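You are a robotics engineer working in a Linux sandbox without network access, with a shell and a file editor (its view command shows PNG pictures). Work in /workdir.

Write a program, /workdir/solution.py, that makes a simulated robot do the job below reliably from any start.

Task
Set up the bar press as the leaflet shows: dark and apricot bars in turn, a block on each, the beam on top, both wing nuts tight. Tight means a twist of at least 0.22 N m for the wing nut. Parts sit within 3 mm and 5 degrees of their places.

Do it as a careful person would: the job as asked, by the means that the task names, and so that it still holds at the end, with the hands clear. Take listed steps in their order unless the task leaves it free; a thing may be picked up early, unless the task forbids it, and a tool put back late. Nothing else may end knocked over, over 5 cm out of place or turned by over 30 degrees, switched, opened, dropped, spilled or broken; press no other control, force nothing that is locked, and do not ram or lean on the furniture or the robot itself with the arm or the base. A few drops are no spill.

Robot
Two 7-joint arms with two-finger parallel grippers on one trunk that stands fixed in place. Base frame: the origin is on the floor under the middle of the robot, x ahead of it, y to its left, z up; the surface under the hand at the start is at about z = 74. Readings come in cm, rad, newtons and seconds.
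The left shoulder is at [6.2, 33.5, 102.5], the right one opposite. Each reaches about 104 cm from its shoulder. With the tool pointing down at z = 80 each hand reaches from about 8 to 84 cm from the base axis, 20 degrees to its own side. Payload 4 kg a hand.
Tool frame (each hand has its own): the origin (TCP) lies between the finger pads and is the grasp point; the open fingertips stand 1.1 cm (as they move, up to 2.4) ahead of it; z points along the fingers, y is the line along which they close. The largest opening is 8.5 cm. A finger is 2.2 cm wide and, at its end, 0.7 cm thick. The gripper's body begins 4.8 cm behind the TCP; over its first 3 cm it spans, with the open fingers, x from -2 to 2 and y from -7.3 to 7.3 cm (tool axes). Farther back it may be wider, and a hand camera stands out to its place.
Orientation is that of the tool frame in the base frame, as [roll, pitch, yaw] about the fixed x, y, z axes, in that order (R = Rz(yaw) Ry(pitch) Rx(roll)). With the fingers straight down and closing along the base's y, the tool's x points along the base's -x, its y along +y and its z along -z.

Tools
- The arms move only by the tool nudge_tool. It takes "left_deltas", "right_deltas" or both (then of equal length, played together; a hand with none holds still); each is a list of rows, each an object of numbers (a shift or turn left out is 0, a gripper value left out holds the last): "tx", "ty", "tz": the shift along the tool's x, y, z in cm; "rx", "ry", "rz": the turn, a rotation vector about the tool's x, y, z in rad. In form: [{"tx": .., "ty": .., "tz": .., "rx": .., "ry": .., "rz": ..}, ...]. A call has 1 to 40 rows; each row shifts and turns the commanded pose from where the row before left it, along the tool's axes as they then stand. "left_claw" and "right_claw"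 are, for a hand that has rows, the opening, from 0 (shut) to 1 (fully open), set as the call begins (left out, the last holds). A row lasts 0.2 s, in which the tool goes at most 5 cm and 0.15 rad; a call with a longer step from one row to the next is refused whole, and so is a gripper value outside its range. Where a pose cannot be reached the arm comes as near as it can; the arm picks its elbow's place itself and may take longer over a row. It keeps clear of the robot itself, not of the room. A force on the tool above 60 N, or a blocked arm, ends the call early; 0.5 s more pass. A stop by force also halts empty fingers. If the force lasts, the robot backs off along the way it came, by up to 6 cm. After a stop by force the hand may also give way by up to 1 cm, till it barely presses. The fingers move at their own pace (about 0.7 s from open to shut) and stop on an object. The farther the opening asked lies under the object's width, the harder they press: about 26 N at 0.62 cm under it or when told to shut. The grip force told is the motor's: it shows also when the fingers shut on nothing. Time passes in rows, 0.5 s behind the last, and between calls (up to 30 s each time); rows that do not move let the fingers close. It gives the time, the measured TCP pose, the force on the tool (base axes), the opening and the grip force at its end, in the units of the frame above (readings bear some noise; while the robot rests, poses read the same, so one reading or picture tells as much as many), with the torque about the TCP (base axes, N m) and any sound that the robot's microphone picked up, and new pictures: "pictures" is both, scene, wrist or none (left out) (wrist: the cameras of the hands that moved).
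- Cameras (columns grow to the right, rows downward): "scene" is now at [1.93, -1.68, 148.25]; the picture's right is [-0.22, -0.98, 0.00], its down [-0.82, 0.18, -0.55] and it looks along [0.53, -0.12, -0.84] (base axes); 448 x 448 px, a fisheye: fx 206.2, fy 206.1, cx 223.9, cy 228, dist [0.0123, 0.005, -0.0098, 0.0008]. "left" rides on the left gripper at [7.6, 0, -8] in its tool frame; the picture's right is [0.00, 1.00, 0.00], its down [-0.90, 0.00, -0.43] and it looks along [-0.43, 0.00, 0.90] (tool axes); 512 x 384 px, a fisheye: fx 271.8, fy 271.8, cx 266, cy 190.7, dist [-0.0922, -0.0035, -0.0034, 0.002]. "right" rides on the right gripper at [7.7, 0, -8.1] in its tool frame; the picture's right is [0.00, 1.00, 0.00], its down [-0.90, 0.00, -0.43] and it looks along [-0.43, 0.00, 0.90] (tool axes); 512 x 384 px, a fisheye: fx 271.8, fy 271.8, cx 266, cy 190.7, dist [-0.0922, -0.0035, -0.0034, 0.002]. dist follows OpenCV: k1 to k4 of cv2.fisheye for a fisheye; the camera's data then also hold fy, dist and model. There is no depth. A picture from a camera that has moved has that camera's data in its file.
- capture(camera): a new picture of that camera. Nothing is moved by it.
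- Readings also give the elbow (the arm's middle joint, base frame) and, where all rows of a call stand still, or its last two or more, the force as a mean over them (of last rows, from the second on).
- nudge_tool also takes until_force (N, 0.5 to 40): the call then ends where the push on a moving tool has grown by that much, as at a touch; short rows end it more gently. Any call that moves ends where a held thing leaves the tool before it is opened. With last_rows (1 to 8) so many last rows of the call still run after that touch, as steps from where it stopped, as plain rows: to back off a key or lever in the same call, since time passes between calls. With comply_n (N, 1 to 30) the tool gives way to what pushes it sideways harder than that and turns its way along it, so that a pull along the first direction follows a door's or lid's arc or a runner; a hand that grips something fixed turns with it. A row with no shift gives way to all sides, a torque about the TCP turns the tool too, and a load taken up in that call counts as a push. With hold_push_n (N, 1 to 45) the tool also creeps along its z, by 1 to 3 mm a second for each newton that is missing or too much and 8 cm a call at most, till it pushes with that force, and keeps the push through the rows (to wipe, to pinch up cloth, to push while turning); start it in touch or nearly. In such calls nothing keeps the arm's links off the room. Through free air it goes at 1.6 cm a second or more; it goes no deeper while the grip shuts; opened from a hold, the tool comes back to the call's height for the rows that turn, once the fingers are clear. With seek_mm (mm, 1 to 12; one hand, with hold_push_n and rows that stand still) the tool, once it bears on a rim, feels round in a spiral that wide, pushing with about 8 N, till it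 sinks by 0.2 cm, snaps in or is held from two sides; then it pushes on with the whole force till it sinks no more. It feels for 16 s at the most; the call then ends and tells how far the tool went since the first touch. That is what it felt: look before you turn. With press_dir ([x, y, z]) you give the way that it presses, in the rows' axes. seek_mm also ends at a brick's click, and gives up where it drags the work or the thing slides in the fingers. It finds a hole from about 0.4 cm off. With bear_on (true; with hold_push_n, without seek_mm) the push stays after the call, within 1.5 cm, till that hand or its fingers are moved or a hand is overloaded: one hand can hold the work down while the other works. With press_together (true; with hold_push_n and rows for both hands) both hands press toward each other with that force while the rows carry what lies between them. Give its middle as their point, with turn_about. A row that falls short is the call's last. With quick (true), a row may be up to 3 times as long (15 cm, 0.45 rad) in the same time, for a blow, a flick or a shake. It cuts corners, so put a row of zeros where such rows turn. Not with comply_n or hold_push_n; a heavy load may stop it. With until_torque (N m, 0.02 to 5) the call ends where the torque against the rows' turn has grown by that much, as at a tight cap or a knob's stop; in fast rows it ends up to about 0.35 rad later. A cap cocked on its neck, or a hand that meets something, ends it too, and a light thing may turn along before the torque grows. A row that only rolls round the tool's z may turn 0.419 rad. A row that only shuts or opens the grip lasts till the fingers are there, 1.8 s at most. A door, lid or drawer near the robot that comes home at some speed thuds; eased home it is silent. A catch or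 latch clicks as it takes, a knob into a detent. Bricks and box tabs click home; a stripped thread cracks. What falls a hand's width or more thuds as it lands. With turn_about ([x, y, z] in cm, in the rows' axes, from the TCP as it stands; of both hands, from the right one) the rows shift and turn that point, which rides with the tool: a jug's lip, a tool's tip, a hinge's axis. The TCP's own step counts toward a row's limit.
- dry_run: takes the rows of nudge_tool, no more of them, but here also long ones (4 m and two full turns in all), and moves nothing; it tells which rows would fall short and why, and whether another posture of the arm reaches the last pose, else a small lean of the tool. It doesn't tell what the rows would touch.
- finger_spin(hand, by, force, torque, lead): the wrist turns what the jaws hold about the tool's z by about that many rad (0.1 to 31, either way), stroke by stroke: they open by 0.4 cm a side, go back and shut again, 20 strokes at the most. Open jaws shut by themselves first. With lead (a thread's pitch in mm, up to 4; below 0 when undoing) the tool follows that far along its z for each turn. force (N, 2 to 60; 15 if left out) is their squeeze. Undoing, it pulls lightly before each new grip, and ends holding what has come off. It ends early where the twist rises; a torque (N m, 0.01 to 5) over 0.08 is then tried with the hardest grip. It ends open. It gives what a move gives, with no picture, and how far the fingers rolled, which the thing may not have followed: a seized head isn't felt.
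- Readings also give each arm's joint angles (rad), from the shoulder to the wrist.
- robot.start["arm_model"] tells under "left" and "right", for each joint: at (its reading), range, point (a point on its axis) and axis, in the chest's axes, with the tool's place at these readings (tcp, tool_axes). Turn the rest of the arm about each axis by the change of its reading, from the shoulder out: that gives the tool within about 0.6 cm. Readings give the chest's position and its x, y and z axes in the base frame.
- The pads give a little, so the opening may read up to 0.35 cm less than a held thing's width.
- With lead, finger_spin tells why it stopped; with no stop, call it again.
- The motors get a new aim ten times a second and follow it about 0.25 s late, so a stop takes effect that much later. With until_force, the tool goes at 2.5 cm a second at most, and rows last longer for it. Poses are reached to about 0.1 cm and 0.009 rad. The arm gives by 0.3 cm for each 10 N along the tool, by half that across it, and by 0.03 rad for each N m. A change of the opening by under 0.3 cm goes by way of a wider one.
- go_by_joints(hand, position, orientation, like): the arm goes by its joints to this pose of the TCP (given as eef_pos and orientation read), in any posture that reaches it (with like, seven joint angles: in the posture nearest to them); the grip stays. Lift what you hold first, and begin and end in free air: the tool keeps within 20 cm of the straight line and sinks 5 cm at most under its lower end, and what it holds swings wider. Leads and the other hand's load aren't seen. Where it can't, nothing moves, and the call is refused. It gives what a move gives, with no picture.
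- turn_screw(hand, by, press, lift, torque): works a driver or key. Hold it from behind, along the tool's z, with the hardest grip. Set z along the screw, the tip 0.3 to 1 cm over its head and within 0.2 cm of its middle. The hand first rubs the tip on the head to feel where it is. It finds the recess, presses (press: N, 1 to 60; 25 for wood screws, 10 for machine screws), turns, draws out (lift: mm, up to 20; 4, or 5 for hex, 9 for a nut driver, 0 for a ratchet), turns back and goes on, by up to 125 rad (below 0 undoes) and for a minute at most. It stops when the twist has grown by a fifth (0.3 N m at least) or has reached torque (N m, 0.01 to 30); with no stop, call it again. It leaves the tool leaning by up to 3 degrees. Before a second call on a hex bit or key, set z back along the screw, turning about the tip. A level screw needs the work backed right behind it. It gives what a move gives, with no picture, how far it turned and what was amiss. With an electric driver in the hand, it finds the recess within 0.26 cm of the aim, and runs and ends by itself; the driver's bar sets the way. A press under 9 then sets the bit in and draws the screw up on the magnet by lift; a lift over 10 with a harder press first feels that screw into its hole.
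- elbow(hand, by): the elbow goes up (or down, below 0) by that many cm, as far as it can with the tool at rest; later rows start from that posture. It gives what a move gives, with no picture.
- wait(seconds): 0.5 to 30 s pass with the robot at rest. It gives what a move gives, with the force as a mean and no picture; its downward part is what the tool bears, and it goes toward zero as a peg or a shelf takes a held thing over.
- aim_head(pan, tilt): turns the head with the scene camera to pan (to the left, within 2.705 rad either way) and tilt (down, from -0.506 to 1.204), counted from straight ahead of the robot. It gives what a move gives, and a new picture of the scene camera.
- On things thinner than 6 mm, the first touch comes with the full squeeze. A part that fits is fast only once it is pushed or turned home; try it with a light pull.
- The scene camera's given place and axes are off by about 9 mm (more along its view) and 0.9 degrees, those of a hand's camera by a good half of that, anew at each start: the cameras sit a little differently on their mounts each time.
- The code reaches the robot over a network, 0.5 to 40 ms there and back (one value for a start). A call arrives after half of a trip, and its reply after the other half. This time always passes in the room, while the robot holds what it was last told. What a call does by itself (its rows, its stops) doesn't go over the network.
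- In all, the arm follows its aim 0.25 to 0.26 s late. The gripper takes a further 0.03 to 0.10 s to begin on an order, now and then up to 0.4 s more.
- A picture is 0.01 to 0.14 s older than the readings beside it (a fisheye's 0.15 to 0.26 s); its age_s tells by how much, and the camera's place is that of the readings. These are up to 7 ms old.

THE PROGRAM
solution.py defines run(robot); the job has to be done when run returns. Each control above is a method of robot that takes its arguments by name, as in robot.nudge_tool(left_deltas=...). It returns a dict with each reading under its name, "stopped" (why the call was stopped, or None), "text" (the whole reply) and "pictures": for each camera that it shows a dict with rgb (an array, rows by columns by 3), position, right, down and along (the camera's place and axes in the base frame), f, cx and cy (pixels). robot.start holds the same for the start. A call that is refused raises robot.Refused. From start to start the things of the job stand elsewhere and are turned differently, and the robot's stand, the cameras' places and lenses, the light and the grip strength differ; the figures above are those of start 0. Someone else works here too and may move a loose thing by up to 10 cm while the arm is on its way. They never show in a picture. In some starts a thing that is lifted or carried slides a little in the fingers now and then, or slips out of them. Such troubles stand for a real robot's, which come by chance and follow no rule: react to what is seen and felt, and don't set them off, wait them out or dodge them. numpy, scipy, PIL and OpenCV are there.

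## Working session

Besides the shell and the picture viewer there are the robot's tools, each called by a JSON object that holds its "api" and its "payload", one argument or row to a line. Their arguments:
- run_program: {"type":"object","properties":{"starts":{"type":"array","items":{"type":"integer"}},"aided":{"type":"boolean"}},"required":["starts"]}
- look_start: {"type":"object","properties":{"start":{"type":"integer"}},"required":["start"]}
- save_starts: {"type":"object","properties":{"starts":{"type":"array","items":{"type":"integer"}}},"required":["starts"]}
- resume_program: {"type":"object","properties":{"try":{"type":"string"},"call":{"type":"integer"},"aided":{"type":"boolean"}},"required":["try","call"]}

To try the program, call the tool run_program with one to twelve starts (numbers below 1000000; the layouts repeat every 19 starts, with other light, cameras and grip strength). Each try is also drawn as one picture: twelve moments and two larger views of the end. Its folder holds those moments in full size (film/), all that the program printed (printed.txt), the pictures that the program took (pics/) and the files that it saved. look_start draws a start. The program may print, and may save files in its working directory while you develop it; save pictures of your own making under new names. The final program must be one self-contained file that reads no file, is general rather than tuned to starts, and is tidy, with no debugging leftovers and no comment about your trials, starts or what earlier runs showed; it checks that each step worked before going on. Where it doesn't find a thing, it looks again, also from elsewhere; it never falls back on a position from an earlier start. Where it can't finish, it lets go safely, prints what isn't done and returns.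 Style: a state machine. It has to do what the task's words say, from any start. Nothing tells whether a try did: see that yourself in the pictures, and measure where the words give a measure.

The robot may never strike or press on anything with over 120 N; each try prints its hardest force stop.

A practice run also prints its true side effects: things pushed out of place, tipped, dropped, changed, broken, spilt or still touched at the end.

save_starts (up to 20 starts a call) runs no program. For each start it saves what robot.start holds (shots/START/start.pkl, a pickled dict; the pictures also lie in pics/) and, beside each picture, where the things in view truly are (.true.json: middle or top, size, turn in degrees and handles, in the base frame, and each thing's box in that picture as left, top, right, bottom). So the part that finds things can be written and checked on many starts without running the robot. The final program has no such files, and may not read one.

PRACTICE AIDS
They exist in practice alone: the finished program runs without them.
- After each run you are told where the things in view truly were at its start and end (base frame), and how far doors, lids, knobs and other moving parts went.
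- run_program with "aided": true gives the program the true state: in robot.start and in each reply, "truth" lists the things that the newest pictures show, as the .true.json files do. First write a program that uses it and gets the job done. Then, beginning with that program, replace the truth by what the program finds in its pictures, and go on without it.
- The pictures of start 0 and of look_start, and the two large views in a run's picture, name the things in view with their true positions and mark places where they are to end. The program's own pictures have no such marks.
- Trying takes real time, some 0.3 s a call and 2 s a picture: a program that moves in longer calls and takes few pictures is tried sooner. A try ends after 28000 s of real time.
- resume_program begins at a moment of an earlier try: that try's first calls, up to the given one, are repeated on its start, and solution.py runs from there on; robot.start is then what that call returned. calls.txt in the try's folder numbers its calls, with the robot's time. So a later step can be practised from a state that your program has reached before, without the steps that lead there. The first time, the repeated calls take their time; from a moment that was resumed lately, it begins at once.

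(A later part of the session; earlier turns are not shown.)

```bash
cd /workdir; sed -n 70,160p src/b_view.py; head -12 src/c_fit.py; cat src/e_find.py
```

```text
def sample(image, pixels):
    pixels = pixels.astype(np.float32)
    return cv2.remap(image, pixels[..., 0], pixels[..., 1], cv2.INTER_LINEAR, borderMode=cv2.BORDER_REPLICATE)



def ramp(values, low, high):
    return ((values - low) / (high - low)).clip(0, 1)


def golden(light, warm, ruddy):
    """Pale wood, and apricot too."""
    return ramp(warm + 0.3 * np.minimum(light, 0) - ruddy, 0.1, 0.45)


def apricot(light, warm, ruddy):
    return ramp(warm + 0.5 * light - ruddy, 0.5, 0.9)


def wooden(light, warm, ruddy):
    return golden(light, warm, ruddy) - apricot(light, warm, ruddy)


def brown(light, warm, ruddy):
    return ramp(warm + 2 * ruddy - 0.3 * light, 0.1, 0.55) * ramp(ruddy - 0.1 * warm, -0.03, 0.04) * ramp(light, -2, -1.5)


def dark(light, warm, ruddy):
    return np.maximum(brown(light, warm, ruddy), ramp(-light, 0.35, 0.9))


def white(light, warm, ruddy):
    return ramp(light - np.maximum(warm - 0.1, 0), 0.0, 0.55)


def printed(light, warm, ruddy):
    return np.maximum(ramp(light, 0.1, 0.35), golden(light, warm, ruddy))


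def bluish(light, warm, ruddy):
    return ramp(-warm, -0.12, 0.18)


def busy(light, warm, ruddy):
    """Small glints and shades, as on a shiny nut."""
    return 2 * np.sqrt(np.maximum(cv2.cornerMinEigenVal(np.float32(light.clip(-1.2, 1)), 9, 3), 0))


def steel(light, warm, ruddy):
    return ramp(light - np.maximum(warm - 0.1, 0), -0.5, 0.8) - brown(light, warm, ruddy)


class Plan:
    """The views laid over one another on a level plane; what lies at that level shows sharply."""

    CELL = 0.25

    def __init__(self, views, area, z, things=()):
        self.points = level_grid(area, self.CELL, z)
        coarse = level_grid(area, 1.0, z)
        self.layers = []
        for view in views:
            rays = view.camera[:3, 3] - coarse
            weight = cv2.erode(view.sees(coarse, things) * rays[..., 2] ** 4 / (rays ** 2).sum(-1) ** 3, None)
            if weight.any():
                self.layers.append([view] + [cv2.resize(a.astype(np.float32), self.points.shape[1::-1])
                                             for a in (view.project(coarse), weight)])
        self.weight = sum((weight for _, _, weight in self.layers), np.full(self.points.shape[:2], 1e-9))

    def paint(self, colour):
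        return sum(sample(view.likeness(colour), pixels) * weight for view, pixels, weight in self.layers) / self.weight

    def respond(self, picture, stencil, yaws):
        """The best answer of the picture to a stencil at each place, and the yaw that gives it.

        A stencil is a list of (weight, boxes): it adds up the weighted means over those areas.
        """
        radius = np.ceil(max(np.linalg.norm(np.array(boxes), axis=-1).max() for _, boxes in stencil))
        cells = level_grid(around(np.zeros(2), radius + self.CELL / 2), self.CELL, 0)
        best, best_yaw = np.full(picture.shape, -np.inf), np.zeros(picture.shape)
        for yaw in yaws:
            turned = apply(turn(z=-yaw), cells.reshape(-1, 3))
            covers = [(weight, ramp(-box_distance(np.array(boxes), turned), -0.12, 0.12)) for weight, boxes in stencil]
            kernel = sum(weight * cover / cover.sum() for weight, cover in covers).reshape(cells.shape[:2])
            answer = cv2.filter2D(picture.astype(np.float32), -1, kernel.astype(np.float32))
            best_yaw[answer > best] = yaw
            best = np.maximum(best, answer)
        return best * cv2.erode(np.float32(self.weight > 1e-6), np.ones((13, 13))), best_yaw
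# ---------------------------------------------------------------- fitting shapes to pictures

ALL_FREE = np.array([1, 1, 1, 0.2, 0.2, 0.2])
PROPPED = ALL_FREE.copy()
FIXED_HEIGHT = np.array([1, 1, 0, 0, 0, 0.2])
IN_FINGERS = np.array([1, 0, 1, 0, 0.2, 0])
MOUNT_SPREAD = np.array([0.6, 0.6, 0.6, 0.015, 0.015, 0.015])


def visible_edges(view, thing, others, outline_only):
    """The edge samples of a thing that the view shows well, with the way outward across each."""
    shape = thing.shape
# ---------------------------------------------------------------- finding things

@dataclass
class Kind:
    """How to find one kind of thing: it shows as `stencil` in `colour` on the plan at height `level`.

    `rests` are the poses it may have, from that spot of the plan; `spread` tells how far it may be off them.
    """
    shape: Shape
    colour: object
    outline: object
    level: float
    stencil: list
    rests: list
    yaws: tuple = (0, 180)
    least_match: float = 0.45


def patch(length, width, margin=1.0):
    """The stencil of a rectangle with these half sizes that stands out from what is around it."""
    sides = [box(length, (s * (width + 0.3), s * (width + 0.3 + margin)), 1) for s in (-1, 1)]
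    ends = [box((s * (length + 0.3), s * (length + 0.3 + margin)), width, 1) for s in (-1, 1)]
    return [(1, [box(length, width, 1)]), (-0.6, sides), (-0.4, ends)]


def on_level(shape, attitude):
    """The pose of the shape in that attitude, over the origin and just touching its level."""
    pose = attitude @ shift(*-shape.middle)
    return shift(z=-lowest(shape, pose)) @ pose


def resting(shape, spread, *rolls):
    """Poses of the shape rolled by these degrees, each with the spread."""
    return [(on_level(shape, turn(x=np.radians(roll))), spread) for roll in rolls]


MAT_STENCIL = [(2 * side, [box(42, (s * 18, s * (18 - 2 * side)), 1) for s in (-1, 1)]) for side in (1, -1)]
MAT_STENCIL += [(2 * side, [box((s * 42, s * (42 - 3 * side)), 18, 1) for s in (-1, 1)]) for side in (1, -1)]
BAR_RESTS = resting(BAR, FIXED_HEIGHT, 0, 90) + resting(BAR, PROPPED, 0, 35, -35)
BLOCK_RESTS = resting(BLOCK, FIXED_HEIGHT, 0, 90, -90, 111.8, -111.8, 180) + resting(BLOCK, PROPPED, 0, 30, -30)
NUT_ON_SIDE = [on_level(NUT, turn(x=np.pi / 2) @ turn(z=wing_up)) for wing_up in (-0.32, 0.32)]
NUT_ON_SIDE += [shift(z=0.15) @ on_level(NUT, turn(x=2.15))]
NUT_RESTS = [(turn(z=yaw) @ pose, FIXED_HEIGHT) for yaw in np.arange(0, 2 * np.pi, np.pi / 8)
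             for pose in NUT_ON_SIDE + [on_level(NUT, np.eye(4))] * int(yaw < np.pi)]
GROUND = ("table", "mat", "tray")
KINDS = {
    "leaflet": Kind(LEAFLET, printed, white, 74.6, [(1, [box(21, (0.2, 4), 1)]), (-1.5, [box(21, (-2.5, -0.2), 1)])],
                    [(shift(z=0.6) @ turn(x=-np.pi / 6), FIXED_HEIGHT * 3)], (-120, -60)),
    "mat": Kind(MAT, bluish, bluish, MAT_Z, MAT_STENCIL, [(shift(z=MAT_Z - TABLE_Z), FIXED_HEIGHT)], (70, 110), 0.15),
    "tray": Kind(TRAY, white, white, 76.2, patch(12, 5.75), [(np.eye(4), FIXED_HEIGHT)], least_match=0.3),
    "base": Kind(BASE, golden, golden, 77.7, patch(12.8, 6.6), [(shift(z=BASE_HEIGHT), FIXED_HEIGHT)], least_match=0.1),
    "wall": Kind(WALL, white, None, 80.3, patch(8.8, 0.5), [(shift(z=0.5), FIXED_HEIGHT)]),
    "plate": Kind(PLATE, steel, None, 79.4, patch(4.35, 0.15, 1.2), [(shift(z=0.4), FIXED_HEIGHT)], least_match=0.33),
    "beam": Kind(BEAM, brown, brown, 76.6, patch(12.6, 1.4), resting(BEAM, FIXED_HEIGHT, 0) + resting(BEAM, PROPPED, 0)),
    "apricot bar": Kind(BAR, apricot, golden, 76.6, patch(3.8, 1.3), BAR_RESTS),
    "block": Kind(BLOCK, golden, golden, 76.8, patch(3.9, 1.5), BLOCK_RESTS),
    "dark bar": Kind(BAR, brown, dark, 76.6, patch(3.8, 1.3), BAR_RESTS),
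    "nut": Kind(NUT, busy, None, 76.0, [(1, [box(0.8, 0.8, 1)])], NUT_RESTS, (0, 1), 0.2),
}
COATS = {"apricot bar": apricot, "block": wooden, "dark bar": brown, "beam": brown}


def on_ground(point, things):
    """The spot of the table, mat or tray under a point."""
    for name, level in (("tray", MAT_Z + 0.4), ("mat", MAT_Z)):
        if any(t.distance(np.array([[*point[:2], level - 0.1]]))[0] < 0 for t in things if t.name == name):
            return np.array([*point[:2], level])
    return np.array([*point[:2], TABLE_Z])


def best_views(views, thing, others, count=5):
    """The nearest views that show a good part of the thing."""
    points = apply(thing.pose, thing.shape.corners)
    showing = [view for view in views
               if view.sees(points).mean() > 0.3 + 0.4 * (thing.shape.high[0] < 5) and view.sees(points, others).mean() > 0.3]
    return sorted(showing, key=lambda view: np.linalg.norm(view.camera[:3, 3] - thing.middle))[:count]


def neighbours(thing, things, reach):
    points = apply(thing.pose, wireframe(thing.shape.boxes, 3))
    return [other for other in things if other is not thing and other.name not in GROUND and other.distance(points).min() < reach]


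def off_colour(thing, views, others):
    """How far the thing's faces, as they are seen, fall short of the colour of its kind."""
    if thing.name not in COATS:
        return 0.0
    core = apply(thing.pose, wireframe(thing.shape.boxes + [[0.5], [-0.5]], 1.0))
    shades = [sample(view.likeness(COATS[thing.name]), view.project(core)[None])[0, view.sees(core, others)] for view in views]
    return 2 * max(0, 0.45 - sum(shade.sum() for shade in shades) / max(1, sum(map(len, shades))))


def is_propped(thing, things):
    """Whether there is a step under the thing on which it could lean."""
    points = apply(thing.pose, thing.shape.wire)
    points[:, 2] = points[:, 2].min() + 0.6
    return any(other.distance(points).min() < 0 for other in things if other is not thing)


def misfit(thing, things):
    """By how many cm a thing cuts into others, or hangs in the air."""
    holder = BASE if thing.shape in (BEAM, NUT) else RACKS.get(thing.shape)
    solid = [other for other in things if other.shape is not holder]
    return max(0, -0.2 - clearance(thing.shape, thing.pose, solid), clearance(thing.shape, thing.pose, things) - 0.4)


def refine(thing, views, things, spread):
    """Fits a thing that is roughly placed; gives the share of its edges that match."""
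    kind, others = KINDS[thing.name], neighbours(thing, things, 12)
    views = best_views(views, thing, others)
    if len(views) < 2:
        return 0.0
    if kind.outline:
        fit(thing, views, (14, 9, 6, 4), spread, others, kind.outline)
    else:
        fit(thing, views, (7, 5) if thing.shape is NUT else (4,), spread, others)
    match = fit(thing, views, (3, 2, 2), spread, others) - off_colour(thing, views, others)
    if spread is PROPPED:
        match -= 0.05 + 0.25 * (not is_propped(thing, things)) + misfit(thing, things)
    return match


def turn_slots_right(wall, views, others):
    """The outline of a wall does not tell which side the slots are on; their shade does."""
    profile = [(-0.3, 0), (-0.5, 1.1), (-0.5, 2.2), (-0.5, 3.3), (-0.3, 4.4)]
    slots = np.array([(k * SLOT_PITCH, y, z) for k in range(-2, 3) for y, z in profile])

    def shade(view, pose):
        spots = np.array([apply(pose, slots + (x, 0, 0)) for x in (-0.7, 0, 0.7)])
        before, within, after = np.log(sample(view.rgb, view.project(spots))[..., 1] + 6)
        seen = view.sees(spots[::2], [replace(wall, pose=pose), *others]).all(0)
        return (np.minimum(before, after) - within - 0.03)[seen].sum()

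    log("  slots", [round(float(sum(shade(view, pose) for view in views)), 1) for pose in (wall.pose, wall.pose @ HALF_TURN)])
    wall.pose = max(wall.pose, wall.pose @ HALF_TURN, key=lambda pose: sum(shade(view, pose) for view in views))


def find(name, views, area, things, count):
    """Up to `count` things of a kind in the area, apart from the known things; the clearest first."""
    if count < 1:
        return []
    kind = KINDS[name]
    plan = Plan(views, area, kind.level, [t for t in things if t.name in ("leaflet", "shoulder bar")])
    yaws = np.radians(np.arange(*kind.yaws, max(1.5, 30 / kind.shape.high[0])))
    picture = plan.paint(kind.colour)
    if name == "mat":  # paint over what lies on it
        picture = cv2.morphologyEx(np.maximum(picture, np.median(picture)), cv2.MORPH_CLOSE, np.ones((65, 65)))
    answer, yaw = plan.respond(picture, kind.stencil, yaws)
    found, taken = [], things
    for _ in range(count + 8):
        for thing in taken:
            near = answer > 0.1
            if thing.name == name or not {thing.name, name} & set(GROUND) and thing.shape is not RACKS.get(kind.shape):
                answer[near] *= thing.distance(plan.points[near], plumb=True) > 1.2
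        peak = np.unravel_index(answer.argmax(), answer.shape)
        strength, spot = answer[peak], shift(*on_ground(plan.points[peak], things)) @ turn(z=yaw[peak])
        if strength < 0.15 or sum(score > 2 * strength + kind.least_match + 0.2 for score, _ in found) >= count:
            break
        answer[np.linalg.norm(plan.points - plan.points[peak], axis=-1) < 3] = 0
        taken = [Thing(name, kind.shape, spot @ rest) for rest, _ in kind.rests]
        matches = [refine(guess, views, things, spread) for guess, (_, spread) in zip(taken, kind.rests)]
        taken = [taken[np.argmax(matches)]] if max(matches) > kind.least_match else []
        found += [(max(matches) + 2 * strength, thing) for thing in taken]
    return [thing for _, thing in sorted(found, key=lambda pair: -pair[0])[:count]]


def find_rack(part, views, things):
    """The rack in which the part stands, in a list that is empty if there is none."""
    shape, spot = RACKS[part.shape], shift(*part.pose[:2, 3], MAT_Z) @ turn(z=heading(part.pose))
    guesses = [Thing("rack", shape, spot @ shift(y=-slit)) for slit in shape.slits]
    others = [thing for thing in neighbours(part, things, 20) if thing.shape is not shape] + [part]
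    matches = [fit(guess, best_views(views, part, others), (4, 2, 2), FIXED_HEIGHT * 0.2, others) for guess in guesses]
    log("rack", part.name, np.array(matches))
    return [guesses[np.argmax(matches)]] if max(matches) > 0.35 else []
```

```bash
cd /workdir; cat src/e_locate.py src/f_grips.py src/g_cell.py
```

```text
# ---------------------------------------------------------------- finding a fallen thing

LEAST_SCORE = 0.8


class StrangeEdges:
    """The edges in a view that no known thing accounts for."""

    def __init__(self, view, things):
        smooth = cv2.GaussianBlur(np.sqrt(view.rgb), (0, 0), 0.7) * 100
        dx, dy = (cv2.Sobel(smooth, -1, k, 1 - k) for k in (1, 0))
        pixels = np.argwhere(cv2.Canny(dx.astype(np.int16), dy.astype(np.int16), 110, 240, L2gradient=True))[:, ::-1]
        slopes = np.stack([dx, dy], -1)[pixels[:, 1], pixels[:, 0]]
        slopes = slopes[np.arange(len(slopes)), np.linalg.norm(slopes, axis=2).argmax(1)]
        across, weight = unit(slopes), ramp(np.linalg.norm(slopes, axis=1), -200, 600)
        for thing in (thing for thing in things if len(thing.shape.points)):
            points, outward = visible_edges(view, thing, neighbours(thing, things, 4), False)
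            if len(points) > 3:
                known = view.project(apply(thing.pose, points))
                normals = unit(view.project(apply(thing.pose, points + 0.01 * outward)) - known)
                distance, nearest = cKDTree(known).query(pixels, 4)
                off = np.abs(((pixels[:, None] - known[nearest]) * normals[nearest]).sum(-1))
                parallel = np.abs((across[:, None] * normals[nearest]).sum(-1)) > 0.9
                weight[((distance < 6) & (off < 1.6) & parallel).any(1)] = 0
        pixels, edges = pixels[weight > 0], np.c_[across, weight][weight > 0]
        distance, nearest = cKDTree(pixels).query(np.moveaxis(np.indices(view.rgb.shape[:2])[::-1], 0, -1))
        self.view, self.table = view, np.dstack([distance, edges[nearest]]).astype(np.float32)

    def near(self, pixels):
        """For the nearest edge to each pixel: its distance, the way across it, and its weight."""
        column, row = (np.round(pixels[..., k]).astype(int).clip(0, self.table.shape[1 - k] - 1) for k in (0, 1))
        found = self.table[row, column]
        return found[..., 0], found[..., 1:3], found[..., 3]

    def support(self, points, tangents, tolerance):
        """How well edges in the view, within so many pixels, bear out these pieces of edges in space."""
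        pixels = self.view.project(points)
        distance, across, weight = self.near(pixels)
        skew = (unit(self.view.project(points + 0.05 * tangents) - pixels) * across).sum(-1)
        return weight * np.exp(-(distance / tolerance) ** 2 - (skew / 0.3) ** 2)


def edges_in_space(pictures, points, things):
    """Those of the points on which edges from several views meet, with the edge's direction and weight at each."""
    def weights(picture, points):
        distance, _, weight = picture.near(picture.view.project(points))
        return weight * (distance < 1.5)

    points = points[sum(weights(picture, points) > 0 for picture in pictures) >= 3]
    planes = []
    for picture in pictures:
        pixels = picture.view.project(points)
        slopes = [((picture.view.project(points + step) - pixels) * picture.near(pixels)[1]).sum(1) for step in 0.01 * np.eye(3)]
        planes.append(unit(np.transpose(slopes)) * np.sqrt(weights(picture, points) * picture.view.sees(points, things))[:, None])
    spreads, axes = np.linalg.eigh(np.einsum("vni,vnj->nij", planes, planes))
    weight = spreads.sum(1) - 40 * spreads[:, 0]
    keep = (weight > 2) & (spreads[:, 1] > 0.1)
    return points[keep], axes[keep, :, 0], weight[keep]


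def frames_along(points, directions, random):
    """A pose at each point, with its x along the direction and any roll about it."""
    sideways = unit(np.cross(directions, random.normal(size=directions.shape)))
    frames = np.tile(np.eye(4), (len(points), 1, 1))
    frames[:, :3] = np.stack([directions, sideways, np.cross(directions, sideways), points], -1)
    return frames


def distinct_best(shape, poses, merits, count):
    """The poses of highest merit, leaving out those that are much like a better one."""
    poses = poses[np.argsort(-merits)]
    marks = np.c_[poses[:, :3, :3] @ shape.middle + poses[:, :3, 3], 2.5 * np.abs(poses[:, :3, 0]), 1.5 * np.abs(poses[:, :3, 2])]
    _, first = np.unique(np.round(marks / 0.8), axis=0, return_index=True)
    return poses[np.sort(first)[:count]]


def jolts(shape, size, count, random):
    """Random small steps of a shape about its middle."""
    steps, arm = np.tile(np.eye(4), (count, 1, 1)), max(shape.high[0], 2)
    steps[:, :3, :3] = Rotation.from_rotvec(random.normal(size=(count, 3)) * size / np.array([2, arm, arm])).as_matrix()
    steps[:, :3, 3] = random.normal(size=(count, 3)) * size * (1.5, 0.6, 0.6) + shape.middle - steps[:, :3, :3] @ shape.middle
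    return steps


def locate(name, views, centre, things, hints):
    """The thing that lies anyhow near the centre, or None; `hints` are poses that it may well have.

    Its edges are laid at random on strange ones, the best tries are bred, and the best of those are fitted.
    """
    shape, random = KINDS[name].shape, np.random.default_rng(len(things))
    things = [thing for thing in things if thing.distance(centre[None])[0] < 24]
    pictures = [StrangeEdges(view, things) for view in views]
    area = around(centre, 9 + shape.high[0] / 2)
    grid = np.concatenate([level_grid(area, 0.2, z).reshape(-1, 3) for z in np.arange(TABLE_Z + 0.2, FREE_AIR_Z + 1, 0.2)])
    points, directions, weights = edges_in_space(pictures, grid, things)
    on_outline = (np.abs(shape.points - shape.middle) > (shape.high - shape.low) / 2 - 0.01).sum(1) >= 2
    telling = np.flatnonzero(on_outline | (shape is not WALL))

    def merit(poses, samples, tolerance):
        picks = telling[np.linspace(0, len(telling) - 1, samples).astype(int)]
        turns = poses[:, :3, :3].transpose(0, 2, 1)
        spots, tangents = shape.points[picks] @ turns + poses[:, None, :3, 3], shape.tangents[picks] @ turns
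        return sum(picture.support(spots, tangents, tolerance) for picture in pictures).mean(1)

    def score(guess):
        others = neighbours(guess, things, 10)
        match = fit(guess, views, (4, 3, 2, 2), ALL_FREE, others) - misfit(guess, things) - off_colour(guess, views, others)
        strangeness = merit(guess.pose[None], 200, 1.5)[0]
        guess.why = (round(match, 2), round(float(strangeness), 2), round(float(off_colour(guess, views, others)), 2))  # dev
        return match + 0.3 * strangeness - (match < 0.47)

    poses = []
    if len(points):
        seen, own = random.choice(len(points), 60000, p=weights ** 4 / (weights ** 4).sum()), random.choice(telling, 60000)
        poses = (frames_along(points[seen], directions[seen] * random.choice((-1, 1), (len(seen), 1)), random)
                 @ np.linalg.inv(frames_along(shape.points[own], shape.tangents[own], random)))
        poses = poses[(poses[:, 2, :3] @ shape.corners.T).min(1) + poses[:, 2, 3] > TABLE_Z - 0.5]
        poses = distinct_best(shape, poses, merit(poses, 24, 5), 600)
        for size, count in ((0.4, 300), (0.3, 150), (0.2, 80), (0.15, 40), (0.1, 25), (0.06, 12)):
            poses = np.concatenate([poses, np.resize(poses, (6000, 4, 4)) @ jolts(shape, size, 6000, random)])
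            poses = distinct_best(shape, poses, merit(poses, 48, 1.5 + 7 * size), count)
    guesses = [Thing(name, shape, pose) for pose in (*hints, *poses)]
    scores = [score(guess) for guess in guesses]
    log("  locate", name, len(hints), [(int(k), round(float(scores[k]), 2), *map(float, guesses[k].why), guesses[k].middle.round(1).tolist()) for k in np.argsort(scores)[::-1][:3]])
    return guesses[np.argmax(scores)] if max(scores, default=0) > LEAST_SCORE else None
# ---------------------------------------------------------------- grips and places

@dataclass(eq=False)
class Grip:
    """The tool's pose in a thing's frame, the width between the pads, and how awkward the grip is.

    With a `cant`, the hand comes that much askew and the thing straightens between the closing pads.
    """
    pose: np.ndarray
    width: float
    cost: float
    cant: np.ndarray = None

    def on(self, thing):
        """The tool's pose for taking the thing."""
        return thing.pose @ (self.pose if self.cant is None else self.cant @ self.pose)

    def hand(self, gap_each_side):
        return hand_shape(self.opening(gap_each_side), self.width)

    def opening(self, gap_each_side):
        return min(self.width + 2 * gap_each_side, FULL_OPENING)

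    def spans(self, opening):
        """Whether shut fingers that stand at this opening have the thing between them."""
        return -min(0.45, 0.6 * self.width) < opening - self.width < 0.25


def grips(point, across, width, depths, degrees, sideways=(0,), cost=0.0):
    """Grips that close along the y of the axes `across` and come at the point from above or at an angle about that y.

    The fingertips pass the point by one of the `depths`; `sideways` shifts the point along x.
    """
    return [Grip(shift(x) @ shift(*point) @ across @ turn(z=flip) @ turn(y=np.radians(angle)) @ FINGERS_DOWN
                 @ shift(z=depth - fingertip_reach(width)), width, cost + 1.5 * (depths[0] - depth) + 0.25 * abs(x))
            for x in sideways for flip in (0, np.pi) for angle in degrees for depth in depths]


ALONG_X, ALONG_Y, ALONG_Z = turn(z=np.pi / 2), np.eye(4), turn(x=np.pi / 2)
LEANS = (0, -7, 7, -15, 15, -25, 25, -35, 35)
ALL_ROUND = range(-180, 180, 10)
FITTING_GRIPS = {
    WALL: grips((0, 0, 3.3), ALONG_Y, 1.0, [0.75], LEANS),
    PLATE: grips((0, 0, 2.6), ALONG_Y, 0.3, [0.85, 0.5], LEANS, (0, -2.3, 2.3)),
    BAR: grips((0, 0, 1.5), ALONG_Y, 3.0, [0.6, 0.3], LEANS, (0, -1.6, 1.6)),
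    BLOCK: grips((0, 0, 2.9), ALONG_Y, 1.6, [1.0, 0.5], LEANS),
    BEAM: grips((0, 0, 0.9), ALONG_Y, 2.8, [0.65, 0.3], LEANS, (0, -3, 3, -6, 6))
    + [replace(grip, cant=shift(y=1.4 * side) @ turn(x=-angle * side) @ shift(y=-1.4 * side))
       for side in (-1, 1) for angle in (0.2, 0.28) for grip in grips((0, 0, 0.9), ALONG_Y, 2.8, [0.5], [0], cost=10 * angle)],
    NUT: grips((0, 0, 0.7), ALONG_Y, 1.75, [0.45], [0]),
}
OTHER_GRIPS = {
    WALL: grips((0, 0, 2.2), ALONG_Z, 4.4, [0.3], ALL_ROUND, (0, -4, 4)),
    PLATE: grips((0, 0, 1.8), ALONG_Z, 3.6, [0.8, 0.05], ALL_ROUND, (0, -3, 3)),
    BAR: grips((0, 0, 1), ALONG_X, 7.6, [0.5, 0.1, -0.3], ALL_ROUND, cost=0.5)
    + grips((0, 0, 1), ALONG_Y, 3.0, [0.5, 0.1, -0.3, -0.5], ALL_ROUND, (0, -2, 2))
    + grips((0, 0, 1), ALONG_Z, 2.0, [0.5, 0, -0.5], ALL_ROUND, (0, -2, 2)),
    BLOCK: grips((0, 0, 0.9), ALONG_X, 7.8, [0.5, 0.1], ALL_ROUND, cost=0.7) + grips((0, 0, 2.9), ALONG_X, 5.1, [0.5, 0.1], ALL_ROUND)
    + grips((0, 0, 1.8), ALONG_Z, 3.6, [0.5, 0.1], ALL_ROUND, cost=0.5) + grips((0, 0, 0.9), ALONG_Y, 3.1, [0.5, 0.1], ALL_ROUND, cost=0.3),
    BEAM: grips((0, 0, 0.8), ALONG_Z, 1.6, [0.6], ALL_ROUND, (0, -5, 5))
    + grips((0, 0, 1.1), ALONG_Y, 2.8, [0.3, 0], ALL_ROUND, (0, -5, 5)),
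    NUT: grips((0, 0, 0.7), ALONG_Y, 1.75, [0.3], LEANS) + grips((0, 0, 2.0), ALONG_Y, 0.36, [0.75, 0.5], LEANS, (-1.5, 1.5))
    + grips((0, 0, 0.52), ALONG_Z, 1.05, [-0.1, -0.25, -0.4], ALL_ROUND, (0, -0.4, 0.4)),
}
UPSIDE_DOWN = {shape: shift(z=shape.high[2]) @ turn(x=np.pi) for shape in (WALL, PLATE, BAR, BEAM)}


def same_poses(shape, pose):
    """All the poses in which the shape looks as it does in this one."""
    if shape is WALL:
        return [pose, pose @ UPSIDE_DOWN[WALL] @ HALF_TURN]
    poses = [pose, pose @ HALF_TURN]
    return poses + [p @ UPSIDE_DOWN[shape] for p in poses if shape in UPSIDE_DOWN]


def right_way_up(thing):
    """The thing in the one of its like poses that is most upright."""
    return replace(thing, pose=max(same_poses(thing.shape, thing.pose), key=lambda pose: round(pose[2, 2], 3)))


@dataclass(eq=False)
class Place:
    """Where a part goes, in the base's frame. It meets the press `entry` above its seat, and is let go up to `drop` above."""
    name: str
    seat: np.ndarray
    entry: float
    drop: float = 0.0
    part: Thing = None

    @property
    def dip(self):
        return 0.44 * (self.name == "wall")

    @property
    def slant(self):
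        return shift(x=-0.3) @ turn(y=0.05) if self.name == "wall" else np.eye(4)

    @property
    def probes(self):
        steps = (0, 0.06, -0.06, 0.12, -0.12, 0.18, -0.18)
        if self.name == "wall":
            return [(0, y) for y in steps]
        return sorted(itertools.product(steps, (0, 0.12, -0.12)), key=lambda probe: np.hypot(*probe))[:9]


def places():
    """The parts' places in the leaflet's order. The base's x points to the robot's left."""
    across, cells = turn(z=np.pi / 2), SLOT_PITCH * np.array([1.5, 0.5, -0.5, -1.5])
    return ([Place("wall", turn(z=yaw) @ shift(0, GROOVE_Y, -GROOVE_DEPTH), GROOVE_DEPTH) for yaw in (0, np.pi)]
            + [Place("plate", shift(k * SLOT_PITCH) @ across, MOULD_TOP) for k in (0, 1, -1, 2, -2)]
            + [Place(name, shift(x) @ across, MOULD_TOP, 3.0) for name, x in zip(["dark bar", "apricot bar"] * 2, cells)]
            + [Place("block", shift(x, 0, 2.0) @ across, MOULD_TOP - 2.0) for x in cells]
            + [Place("beam", shift(z=SHOULDER_TOP), STUD_TOP - SHOULDER_TOP)]
            + [Place("nut", shift(x, 0, SHOULDER_TOP + 1.6), STUD_TOP - SHOULDER_TOP - 1.6) for x in (-STUD_X, STUD_X)])


@dataclass
class Transfer:
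    """A way to move a thing: the hand, its grip, the pose in which the thing is let go, and what for.

    A thing that is dragged has the `path` of the fingertips, as a list of steps.
    """
    thing: Thing
    hand: str
    grip: Grip
    goal: np.ndarray
    cost: float
    purpose: str = "fit"
    path: list = None
# ---------------------------------------------------------------- moving about the table

PARKS = {"left": tool_pose((37, 48, 93), 0.5), "right": tool_pose((37, -48, 93), -0.5)}
SURVEY = {"left": [(36, 36), (64, 36), (64, 10), (36, 10)], "right": [(36, -16), (64, -16), (64, -44), (36, -44)]}
THREE_SIDES = ((1.9, 0.5), (0, 0.15), (-1.9, 0.45))
SIX_SIDES = ((2.0, 0.6), (1.0, 0.55), (0, 0.05), (0, -0.5), (-1.0, 0.55), (-2.0, 0.6))


class Cell:
    """The arms among the known things. As a rule one hand works while the other is parked."""

    def __init__(self, robot):
        self.arms = Arms(robot)
        self.things = [TABLE, SHOULDER_BAR]
        self.loads = {}
        self.busy = set(HANDS)
        self.sweeps = 0
        for hand, arm in self.arms.kinematics.items():
            self.arms.kinematics[other_hand(hand)].other_arm = arm.skeleton(PARKS[hand], arm.posture(PARKS[hand]))

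    def named(self, *names):
        return [thing for thing in self.things if thing.name in names]

    def apart_from(self, part):
        return [thing for thing in self.things if thing is not part]

    def held(self, hand):
        """The hand's load, with its pose in the base frame."""
        return replace(self.loads[hand], pose=self.arms.pose(hand) @ self.loads[hand].pose)

    def is_free(self, hand, pose, also=()):
        return self.arms.kinematics[hand].spare(pose) > 0 and clearance(hand_shape(), pose, [*self.things, *also]) > 1

    def underside(self, hand, pose):
        """How low the hand and its load reach at that pose."""
        load = self.loads.get(hand)
        return min(lowest(hand_shape(1.0), pose), lowest(load.shape, pose @ load.pose) if load else np.inf)

    def raised(self, hand, pose, floor):
        """The pose lifted until the hand and its load are above the floor."""
        lift = floor - self.underside(hand, pose)
        return self.arms.kinematics[hand].within_reach(shift(z=lift) @ pose) if lift > 0.7 else pose

    def route(self, hand, goal):
        """Up and across to the goal or a pose over it; higher if the leaflet is in the way or the load swings low."""
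        start = self.arms.pose(hand)
        for floor in FREE_AIR_Z + np.array([0, 3, 7, 14]):
            up, over = self.raised(hand, start, floor), self.raised(hand, goal, floor)
            if all(self.underside(hand, pose) > FREE_AIR_Z - 0.8 and clearance(hand_shape(), pose, self.named("leaflet")) > 1
                   for pose in self.arms.leg(hand, up, over, 4.5)[::2]):
                break
        return [over] if up is start else [up, over]

    def go(self, hand, route, **options):
        stopped = self.arms.move({hand: route}, **options)
        if stopped:
            raise Setback(f"the {hand} arm was {stopped}")

    def feel(self, hand, travel, force, step=0.4):
        """Moves the hand by a vector, `step` cm a row, till it meets that force. Tells whether it did."""
        return self.arms.nudge({hand: self.arms.steps(hand, travel, step)}, until_force=force) is not None

    def lift_elbow(self, hand):
        if self.arms.elbow_swing(hand) > 0.6:
            log("elbow", self.arms.joints(hand))
            self.arms.call("elbow", hand=hand, by=20)

    def park(self, hand):
        """An arm that stays twisted goes by its joints, high over everything."""
        if hand not in self.busy:
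            return
        self.lift_elbow(hand)
        if self.arms.is_twisted(hand):
            log("untwist", self.arms.joints(hand))
            self.go(hand, [self.raised(hand, self.arms.pose(hand), FREE_AIR_Z + 17)])
            self.arms.take_posture(hand, shift(z=15) @ PARKS[hand])
        self.go(hand, self.route(hand, PARKS[hand]))
        self.lift_elbow(hand)
        log("parked", self.arms.joints(hand))
        self.busy.remove(hand)

    def travel(self, hand, goal, opening=None, alone=True):
        """Takes the hand to a pose, swiftly through free air and gently down among the things."""
        if alone:
            self.park(other_hand(hand))
        self.busy.add(hand)
        if self.arms.is_twisted(hand):
            self.park(hand)
            self.busy.add(hand)
        route = self.route(hand, goal)
        self.go(hand, route, **claw(hand, opening))
        self.lift_elbow(hand)
        if route[-1] is not goal:
            self.go(hand, [goal], speed=2, until_force=10)
        if gap(self.arms.pose(hand), goal)[0] > 1.5:
            raise Setback(f"the {hand} arm did not get where it should")

    def look_from(self, hand, pose, alone=True):
        self.travel(hand, pose, FULL_OPENING, alone)
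        return self.arms.look(hand)[0]

    def vantage(self, hand, target, distance, yaws, slants, sideways=0.0, also=()):
        """The first free pose that shows the target; yaws count from the way the shoulder faces it."""
        x, y, _ = target - self.arms.kinematics[hand].shoulder
        for yaw, slant, farther in itertools.product(yaws, slants, (0, 5)):
            pose = view_pose(target, distance + farther, np.arctan2(y, x) + yaw, slant) @ shift(y=sideways)
            if self.is_free(hand, pose, also):
                return pose
        return None

    def nearest_hands(self, point):
        return sorted(HANDS, key=lambda hand: np.linalg.norm(point - self.arms.kinematics[hand].shoulder))

    def look_round(self, target, distance, hands=None, sides=THREE_SIDES):
        """Views of a spot from several sides, each given as yaw and slant."""
        views = []
        for yaw, slant in sides:
            for hand in hands or self.nearest_hands(target):
                pose = self.vantage(hand, target, distance, yaw * np.array([1, 0.7, 0.4]), slant + np.array([0, -0.2, 0.2, -0.45, 0.4]))
                if pose is not None:
                    views.append(self.look_from(hand, pose))
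                    break
        return views

    def sweep(self):
        """Views of the whole table from both hands, each time from somewhat different spots."""
        aside, views = (0, 6, -6)[self.sweeps % 3], []
        self.sweeps += 1
        self.busy = set(HANDS)
        for hand in HANDS:
            self.go(hand, [self.raised(hand, self.arms.pose(hand), FREE_AIR_Z + 7)], **claw(hand, FULL_OPENING))
        for spots in zip(*SURVEY.values()):
            poses = {hand: view_pose(np.array([x, y + aside, MAT_Z]), 36, 0, 0.09) for hand, (x, y) in zip(HANDS, spots)}
            if views:
                self.arms.move({hand: [pose] for hand, pose in poses.items()})
            else:
                for hand, pose in poses.items():
                    self.arms.take_posture(hand, pose)
            views += self.arms.look(*HANDS)
        return views
```

```bash
cd /workdir; cat src/g_plan.py; cat dev.py
```

```text
# ---------------------------------------------------------------- planning

MEETING_POINT = (42, 0, 96)
HAND_GAP = 0.6
STAND_OFF = 12.0
HOVER = 3.5


def offering(hand, roll, lean):
    """The pose in which a hand holds its load out toward the other hand."""
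    return shift(*MEETING_POINT) @ turn(x=-lean * SIDES[hand]) @ FINGERS_DOWN @ turn(z=roll)


def attitude_of(thing):
    """How the thing is tilted, whichever way it faces."""
    return turn(z=-heading(thing.pose)) @ shift(*-thing.pose[:3, 3]) @ thing.pose


class Planner(Cell):
    """Works out how `part` gets to `place`: which hand takes it how, and where to."""

    def __init__(self, robot):
        super().__init__(robot)
        self.base = self.place = self.part = self.transfer = None
        self.failures = Counter()

    def strain(self, hand, pose):
        """How awkward a pose is for the arm; infinite if it is out of reach."""
        spare, lean = self.arms.kinematics[hand].spare(pose), np.arccos(min(1, -pose[2, 2]))
        return lean + lean ** 2 + 2 * max(0, 0.4 - spare) if spare > 0 else np.inf

    def is_held(self, part):
        return part is self.part and bool(self.loads)

    def holds(self, part, to_fit, hands=HANDS):
        """The hands and grips that reach the part, each with its cost; the easiest come first."""
        choices = FITTING_GRIPS[part.shape] + ([] if to_fit else OTHER_GRIPS[part.shape])
        if self.is_held(part):
            (hand, load), = self.loads.items()
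            grip = Grip(inverse(load.pose), self.transfer.grip.width, 0.0)
            suits = grip.width == choices[0].width and (part.shape is not NUT or load.pose[2, 2] < -0.998)
            return [(hand, grip, 0.0)] if suits or not to_fit else []
        found = []
        for grip in choices:
            tool = grip.on(part)
            if tool[2, 2] < -0.4 and lowest(grip.hand(0.45), tool) > TABLE_Z - 0.1:
                found += [(hand, grip, grip.cost + self.strain(hand, tool) + self.failures[hand, grip]) for hand in hands]
        return sorted((hold for hold in found if hold[2] < np.inf), key=lambda hold: hold[2])

    def has_room(self, part, grip, giver=None):
        """Whether the open hand can come in round the part, also beside a hand that gives it."""
        hand, tool = grip.hand(0.45), grip.on(part)
        things = self.apart_from(part) + [part]
        if giver:
            taker, far = other_hand(giver.name), tool @ shift(z=-STAND_OFF)
            if (SIDES[taker] * (giver.pose - tool)[1, 2] < 0.3 or self.strain(taker, far) == np.inf
                    or any(clearance(hand, tool @ shift(z=-back), [giver]) < HAND_GAP for back in (0, 3, 6))):
                return False
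        return self.is_held(part) or all(clearance(hand, shift(z=0.1) @ tool @ shift(z=-back), things) > 0.1 for back in (0, HOVER))

    def plan(self, part, goals, purpose, giver=None, rise=3.0, drop=0.0):
        """The easiest transfer of the part to one of the goals in which the hand touches nothing else, or None.

        The hand has to reach `rise` above the goal, and may let go up to `drop` above it.
        """
        options, goals = [], np.array(goals).reshape(-1, 4, 4)
        for hand, grip, cost in self.holds(part, purpose == "fit", [other_hand(giver.name)] if giver else HANDS):
            ends = goals @ grip.pose
            heights = (ends[:, 2, :3] @ grip.hand(0.25).corners.T).min(1) + ends[:, 2, 3]
            options += [Transfer(part, hand, grip, goals[k], cost + self.strain(hand, shift(z=rise) @ ends[k]), purpose)
                        for k in np.flatnonzero((ends[:, 2, 2] < -0.3) & (heights > MAT_Z + 0.1))]
        has_room = functools.cache(lambda grip: self.has_room(part, grip, giver))
        for option in sorted((option for option in options if option.cost < np.inf), key=lambda option: option.cost):
            for height in np.arange(drop * 0.8, drop + 0.01, 0.1) if has_room(option.grip) else ():
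                goal = shift(z=height) @ option.goal
                if clearance(option.grip.hand(0.25), goal @ option.grip.pose, self.apart_from(part)) > 0.1:
                    return replace(option, goal=goal)
        return None

    def plan_fitting(self, part, giver=None):
        seat = self.base.pose @ self.place.seat
        goals = same_poses(part.shape, seat)
        if part.shape is NUT:  # a far stud is reached with the hand leaning a little
            leans = [turn(*lean * unit(np.cross(seat[:3, 3] - arm.shoulder, (0, 0, 1))))
                     for arm in self.arms.kinematics.values() for lean in (0, 0.04, 0.07, 0.1)]
            goals = [shift(*seat[:3, 3]) @ lean @ turn(z=yaw) for lean in leans for yaw in np.arange(0, 2 * np.pi, np.pi / 3)]
        return self.plan(part, goals, "fit", giver, self.place.entry + 1, self.place.drop)

    def free_poses(self, part):
        """Upright poses for the part on clear spots of the mat; roomy ones that both hands reach come first."""
        others = [thing for thing in self.apart_from(part) if thing.name not in ("table", "mat")]
        spots = apply(self.named("mat")[0].pose, level_grid(((-37.5, 37.5), (-13.5, 13.5)), 3, 0).reshape(-1, 3))
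        room = np.min([thing.distance(spots, plumb=True) for thing in others], axis=0).clip(max=9)
        reaches = [np.linalg.norm((spots - arm.shoulder)[:, :2], axis=1) for arm in self.arms.kinematics.values()]
        awkward = sum(np.maximum(np.abs(reach - 48) - 12, 0) for reach in reaches)
        poses = (shift(*spots[index]) @ turn(z=yaw) for index in np.argsort(0.3 * awkward - room)[:60]
                 for yaw in np.arange(0, np.pi, np.pi / 6))
        return list(itertools.islice((pose for pose in poses if clearance(part.shape, pose, others) > 2), 90))

    def handy_poses(self, part):
        """Free poses from which the part can be fitted."""
        poses, known = self.free_poses(part), self.things
        self.things = self.apart_from(part)
        handy = list(itertools.islice((pose for pose in poses if self.plan_fitting(replace(part, pose=pose))), 18))
        self.things = known
        return handy

    def plan_setting_down(self, part, spots, attitude):
        return self.plan(part, [goal for spot in spots for flip in (np.eye(4), HALF_TURN)
                                for goal in same_poses(part.shape, spot @ flip @ on_level(part.shape, attitude))], "set down")

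    def can_offer(self, hand, tool, part):
        """Whether there is room for the hand and for the part that it holds out."""
        return self.is_free(hand, tool) and clearance(part.shape, part.pose, self.apart_from(self.part)) > 1

    def plan_handing_over(self, part):
        """A transfer to the other hand, which can then fit the part."""
        plans = []
        for hand, grip, cost in itertools.islice((hold for hold in self.holds(part, False) if self.has_room(part, hold[1])), 150):
            if plans and cost > min(plan.cost for plan in plans) - 3.0:
                break
            for tool in (offering(hand, roll, lean) for roll in np.arange(0, 2 * np.pi, np.pi / 6) for lean in (0.8, 1.2)):
                offered = replace(part, pose=tool @ inverse(grip.pose))
                onward = self.can_offer(hand, tool, offered) and self.plan_fitting(right_way_up(offered), Thing(hand, grip.hand(0.5), tool))
                if onward:
                    plans.append(Transfer(part, hand, grip, offered.pose, cost + self.strain(hand, tool) + onward.cost, "hand over"))
        return min(plans, key=lambda plan: plan.cost, default=None)

    def plan_dragging(self, part, point, path, goal, yaws):
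        """Shut fingertips that bear on a point of the part and follow the path, clear of all else; or None."""
        stops = np.cumsum([(0, 0, 0.3), *path], axis=0)
        options = []
        for hand, yaw, pitch in itertools.product(HANDS, yaws, (0, 0.3)):
            tool = tool_pose(point, yaw, pitch) @ shift(z=-fingertip_reach(0))
            cost = max(self.strain(hand, shift(*stop) @ tool) for stop in stops) + 3 * pitch
            options.append(Transfer(part, hand, Grip(inverse(part.pose) @ tool, 0.0, 0.0), goal, cost, "drag", path))
        return next((option for option in sorted(options, key=lambda option: option.cost) if option.cost < np.inf and all(
            clearance(hand_shape(0.0), shift(*stop) @ option.grip.on(part), self.apart_from(part)) > 0.1 for stop in stops)), None)

    def plan_tipping(self, nut):
        """A nut that lies on its side is rolled onto its foot by the foot's upper rim, in an arc."""
        axis, up = nut.pose[:3, 2], np.array([0, 0, 1.0])
        back, rim = -unit(axis * (1, 1, 0)), nut.pose[:3, 3] + 0.83 * unit(up - axis[2] * axis)
        on_wings = float(axis[2] < -0.3)
        path = [-0.12 * up, on_wings * (back - 0.25 * up), 0.7 * back, 1.2 * back - 0.55 * up]
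        yaw = np.arctan2(back[1], back[0]) + np.pi / 2
        goal = shift(*rim[:2] + (0.4 + on_wings) * back[:2], lowest(NUT, nut.pose)) @ turn(z=yaw)
        if abs(axis[2]) > 0.7 or clearance(NUT, shift(z=0.6) @ goal, self.apart_from(nut)) < 0.3:
            return None
        return self.plan_dragging(nut, rim, path, goal, (yaw, yaw + np.pi))

    def plan_clearing(self, part):
        """Drags a part that cannot be taken where it lies toward more room."""
        others = [thing for thing in self.apart_from(part) if highest(thing.shape, thing.pose) > lowest(part.shape, part.pose) + 0.3]
        wire = apply(part.pose, part.shape.wire)
        over_middle = np.r_[part.middle[:2], wire[:, 2].max()] - np.arange(0, 10, 0.05)[:, None] * (0, 0, 1)
        point = over_middle[np.argmax(part.distance(over_middle) < 0.05)]

        def room(step):
            rooms = [clearance(part.shape, shift(*share * step) @ part.pose, others) for share in (0, 0.3, 0.6, 1)]
            nearness = min(np.linalg.norm(point + step - arm.shoulder) for arm in self.arms.kinematics.values())
            return sum(rooms[2:]) - 0.1 * abs(nearness - 55) if min(rooms) > min(rooms[0], 0) - 0.1 else -np.inf

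        steps = {k: apply(turn(z=k * np.pi / 8), (6, 0, 0)) for k in range(16)}
        rooms = {k: room(step) for k, step in steps.items()}
        plans = (self.plan_dragging(part, point, [(0, 0, -0.2), steps[k] / 2, steps[k] / 2], shift(*steps[k]) @ part.pose,
                                    heading(part.pose) + np.arange(8) * np.pi / 4)
                 for k in sorted(rooms, key=rooms.get, reverse=True) if rooms[k] > -np.inf)
        return next(filter(None, plans), None)

    def ways(self, part):
        """The ways to go on with a part, best first: fit it, stand it up, hand it over, or bring it to a handier spot."""
        yield self.plan_fitting(part)
        if part.shape is NUT and not self.is_held(part):
            yield self.plan_tipping(part)
        spots, tipping = self.handy_poses(part), np.arctan2(part.shape.high[1], part.shape.middle[2])
        for tilt in (0, 0.3, -0.3, 0.45, -0.45):
            if abs(tilt) + 0.1 < tipping:
                yield self.plan_setting_down(part, spots, turn(x=tilt))
        yield self.plan_handing_over(part)
        yield self.plan_setting_down(part, spots, attitude_of(part))
        if not self.is_held(part):
            yield self.plan_clearing(part)

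    def make_plan(self):
        transfer = next(filter(None, self.ways(self.part)), None)
        if not transfer:
            raise Setback(f"there is no way to take the {self.part.name}")
        self.transfer = transfer
        log("  plan", transfer.purpose, transfer.hand, transfer.grip.width, transfer.cost, "at", self.part.middle, "tilt", np.degrees(np.arccos(self.part.pose[2, 2].clip(-1, 1))), "grip", transfer.grip.pose[:3, 3], transfer.grip.pose[:3, 2])
import pickle,glob,json,time,traceback
for f in sorted(glob.glob('/workdir/src/*.py')): exec(compile(open(f).read(),f,'exec'))
from PIL import Image
RACK=Shape([box(4.9, 2.2, (-4.4, -3.4))], spacing=20)
np.set_printoptions(precision=2,suppress=True,linewidth=160)
def load(path):
    L=pickle.load(open(path,'rb')); m={v[1]:inverse(v[2])@camera_pose(v[0]) for v in L[::-1]}
    return [View(*v,m) for v in L],m
def truth(s):
    seen={}
    for c in ('scene','left','right'):
        for t in json.load(open(f'/workdir/shots/{s%19}/pics/000_{c}.true.json'))['things']: seen[(t['name'],tuple(t['centre']))]=t
    return list(seen.values())
def u8(a): return np.clip(a,0,255).astype(np.uint8)
def save(ims,out='/workdir/v/a.png',cols=3):
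    ims=[u8(i if i.ndim==3 else np.dstack([i]*3)) for i in ims]
    h=max(i.shape[0] for i in ims);w=max(i.shape[1] for i in ims);rows=-(-len(ims)//cols)
    S=np.zeros((rows*h,cols*w,3),np.uint8)
    for k,i in enumerate(ims): S[k//cols*h:k//cols*h+i.shape[0],k%cols*w:k%cols*w+i.shape[1]]=i
    Image.fromarray(S).save(out)
def overlay(v,things,s=2,at=None,half=(60,80)):
    im=u8(cv2.resize(v.rgb,None,fx=s,fy=s,interpolation=cv2.INTER_CUBIC)).copy()
    for t in things:
        P=apply(t.pose,t.shape.points); P=P[v.sees(P,things)]
        for u in v.project(P): cv2.circle(im,tuple(int(a) for a in np.round((u*s+(s-1)/2)*4)),3,(0,255,0),-1,cv2.LINE_AA,2)
    if at is not None:
        u=np.clip(v.project(np.array(at,float)),0,511);u=(u*s).astype(int);b=200*s;im=cv2.copyMakeBorder(im,b,b,b,b,0)
        im=im[u[1]+b-half[0]*s:u[1]+b+half[0]*s,u[0]+b-half[1]*s:u[0]+b+half[1]*s]
    return im
def data(s):
    V,m=load(sorted(glob.glob(f'/workdir/runs/00[89]_start{s}/views.pkl'))[-1])
    import os
    if os.path.exists(f'/workdir/v/mounts{s}.pkl'): m.update(pickle.load(open(f'/workdir/v/mounts{s}.pkl','rb'))[0])
    return V
LAY=[s for s in range(19) if s!=1]
def things_of(s):
    sh={k:v.shape for k,v in KINDS.items()}; sh['rack']=RACK; sh['rack wall']=RACKS[WALL]; sh['rack plate']=RACKS[PLATE]; sh['table']=TABLE.shape; sh['shoulder bar']=SHOULDER_BAR.shape
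    return [Thing('rack' if n[:4]=='rack' else n,sh[n],p) for n,p in pickle.load(open(f'/workdir/v/things{s}.pkl','rb'))]
def run_views(d):
    m=pickle.load(open(f'{d}/mounts.pkl','rb')) if glob.glob(f'{d}/mounts.pkl') else {h:np.eye(4) for h in HANDS}
    return {int(f[-8:-4]):View(*pickle.load(open(f,'rb'))[:4],m) for f in sorted(glob.glob(f'{d}/view*.pkl'))}
def facing(v,c,half=3.2,res=55,normal=None,up=(0,0,1)):
    """picture rectified on a plane through c; red ticks every cm"""
    n=unit(v.camera[:3,3]-c) if normal is None else unit(np.array(normal,float)); r=unit(np.cross(up,n)); u=np.cross(n,r)
    t=np.arange(-half,half,1/res); G=c+t[None,:,None]*r-t[:,None,None]*u
    px=v.project(G).astype(np.float32); im=u8(cv2.remap(v.rgb,px[...,0],px[...,1],cv2.INTER_CUBIC)).copy()
    for k in np.arange(-int(half),int(half)+.1,.5):
        i=int(round((k+half)*res)); L=4+6*(k%1==0)+8*(k==0)
        if 0<=i<len(t): im[:L,i]=im[i,:L]=im[-L:,i]=im[i,-L:]=(255,0,0)
    return im
SHAPES = dict(BASE=BASE, WALL=WALL, PLATE=PLATE, BAR=BAR, BLOCK=BLOCK, BEAM=BEAM, NUT=NUT, MAT=MAT, TRAY=TRAY, LEAFLET=LEAFLET, RACK=RACK, WRACK=RACKS[WALL], PRACK=RACKS[PLATE], TABLE=TABLE.shape, SB=SHOULDER_BAR.shape)
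def state_things(d,n=None):
    f=sorted(glob.glob(f'{d}/state*.pkl')); f=f[-1] if n is None else f'{d}/state{n:04d}.pkl'
    return [Thing(a,SHAPES[s],p) for a,s,p in pickle.load(open(f,'rb'))['things']]
def job_of(d,n=None):
    f=sorted(glob.glob(f'{d}/state*.pkl')); f=f[-1] if n is None else f'{d}/state{n:04d}.pkl'
    D=pickle.load(open(f,'rb'))
    class R: start={**D['start'],'pictures':pickle.load(open('/workdir/shots/0/start.pkl','rb'))['pictures']}
    job=Job(R); job.arms.mounts.update(D['mounts']); job.things=[Thing(a,SHAPES[s],p) for a,s,p in D['things']]; job.base,=job.named('base'); job.area=D['area']
    for p,i in zip(job.places,D['parts']): p.part=None if i is None else job.things[i]
    if D.get('place') is not None: job.place=job.places[D['place']]
    if D.get('part'): i,n,s,p=D['part']; job.part=Thing(n,SHAPES[s],p) if i is None else job.things[i]
    job.loads={h:replace(job.part,pose=p) for h,p in D.get('loads',{}).items()}
    if D.get('transfer'): h,g,w,goal,purpose=D['transfer']; job.transfer=Transfer(job.part,h,Grip(g,w,0),goal,0,purpose)
    return job
def log(*a): print(*a)
def drops(pat='runs/029_start*'):
    out=[]
    for f in sorted(glob.glob(pat+'/drop*.pkl')):
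        d=f.rsplit('/',1)[0]; D=pickle.load(open(f,'rb')); m=pickle.load(open(f'{d}/mounts.pkl','rb'))
        D['views']=lambda d=d,D=D,m=m:[View(*pickle.load(open(g,'rb')),m) for g in sorted(glob.glob(f'{d}/view*.pkl')) if D['first']<int(g[-8:-4])<=D['last']]
        D['things']=lambda d=d,D=D:state_things(d,D['last']); D['id']=d.split('start')[1]+':'+D['item']; out.append(D)
    return out
def label(im,t): im=u8(im).copy(); cv2.putText(im,t,(4,14),0,0.5,(255,0,0),1); return im
```

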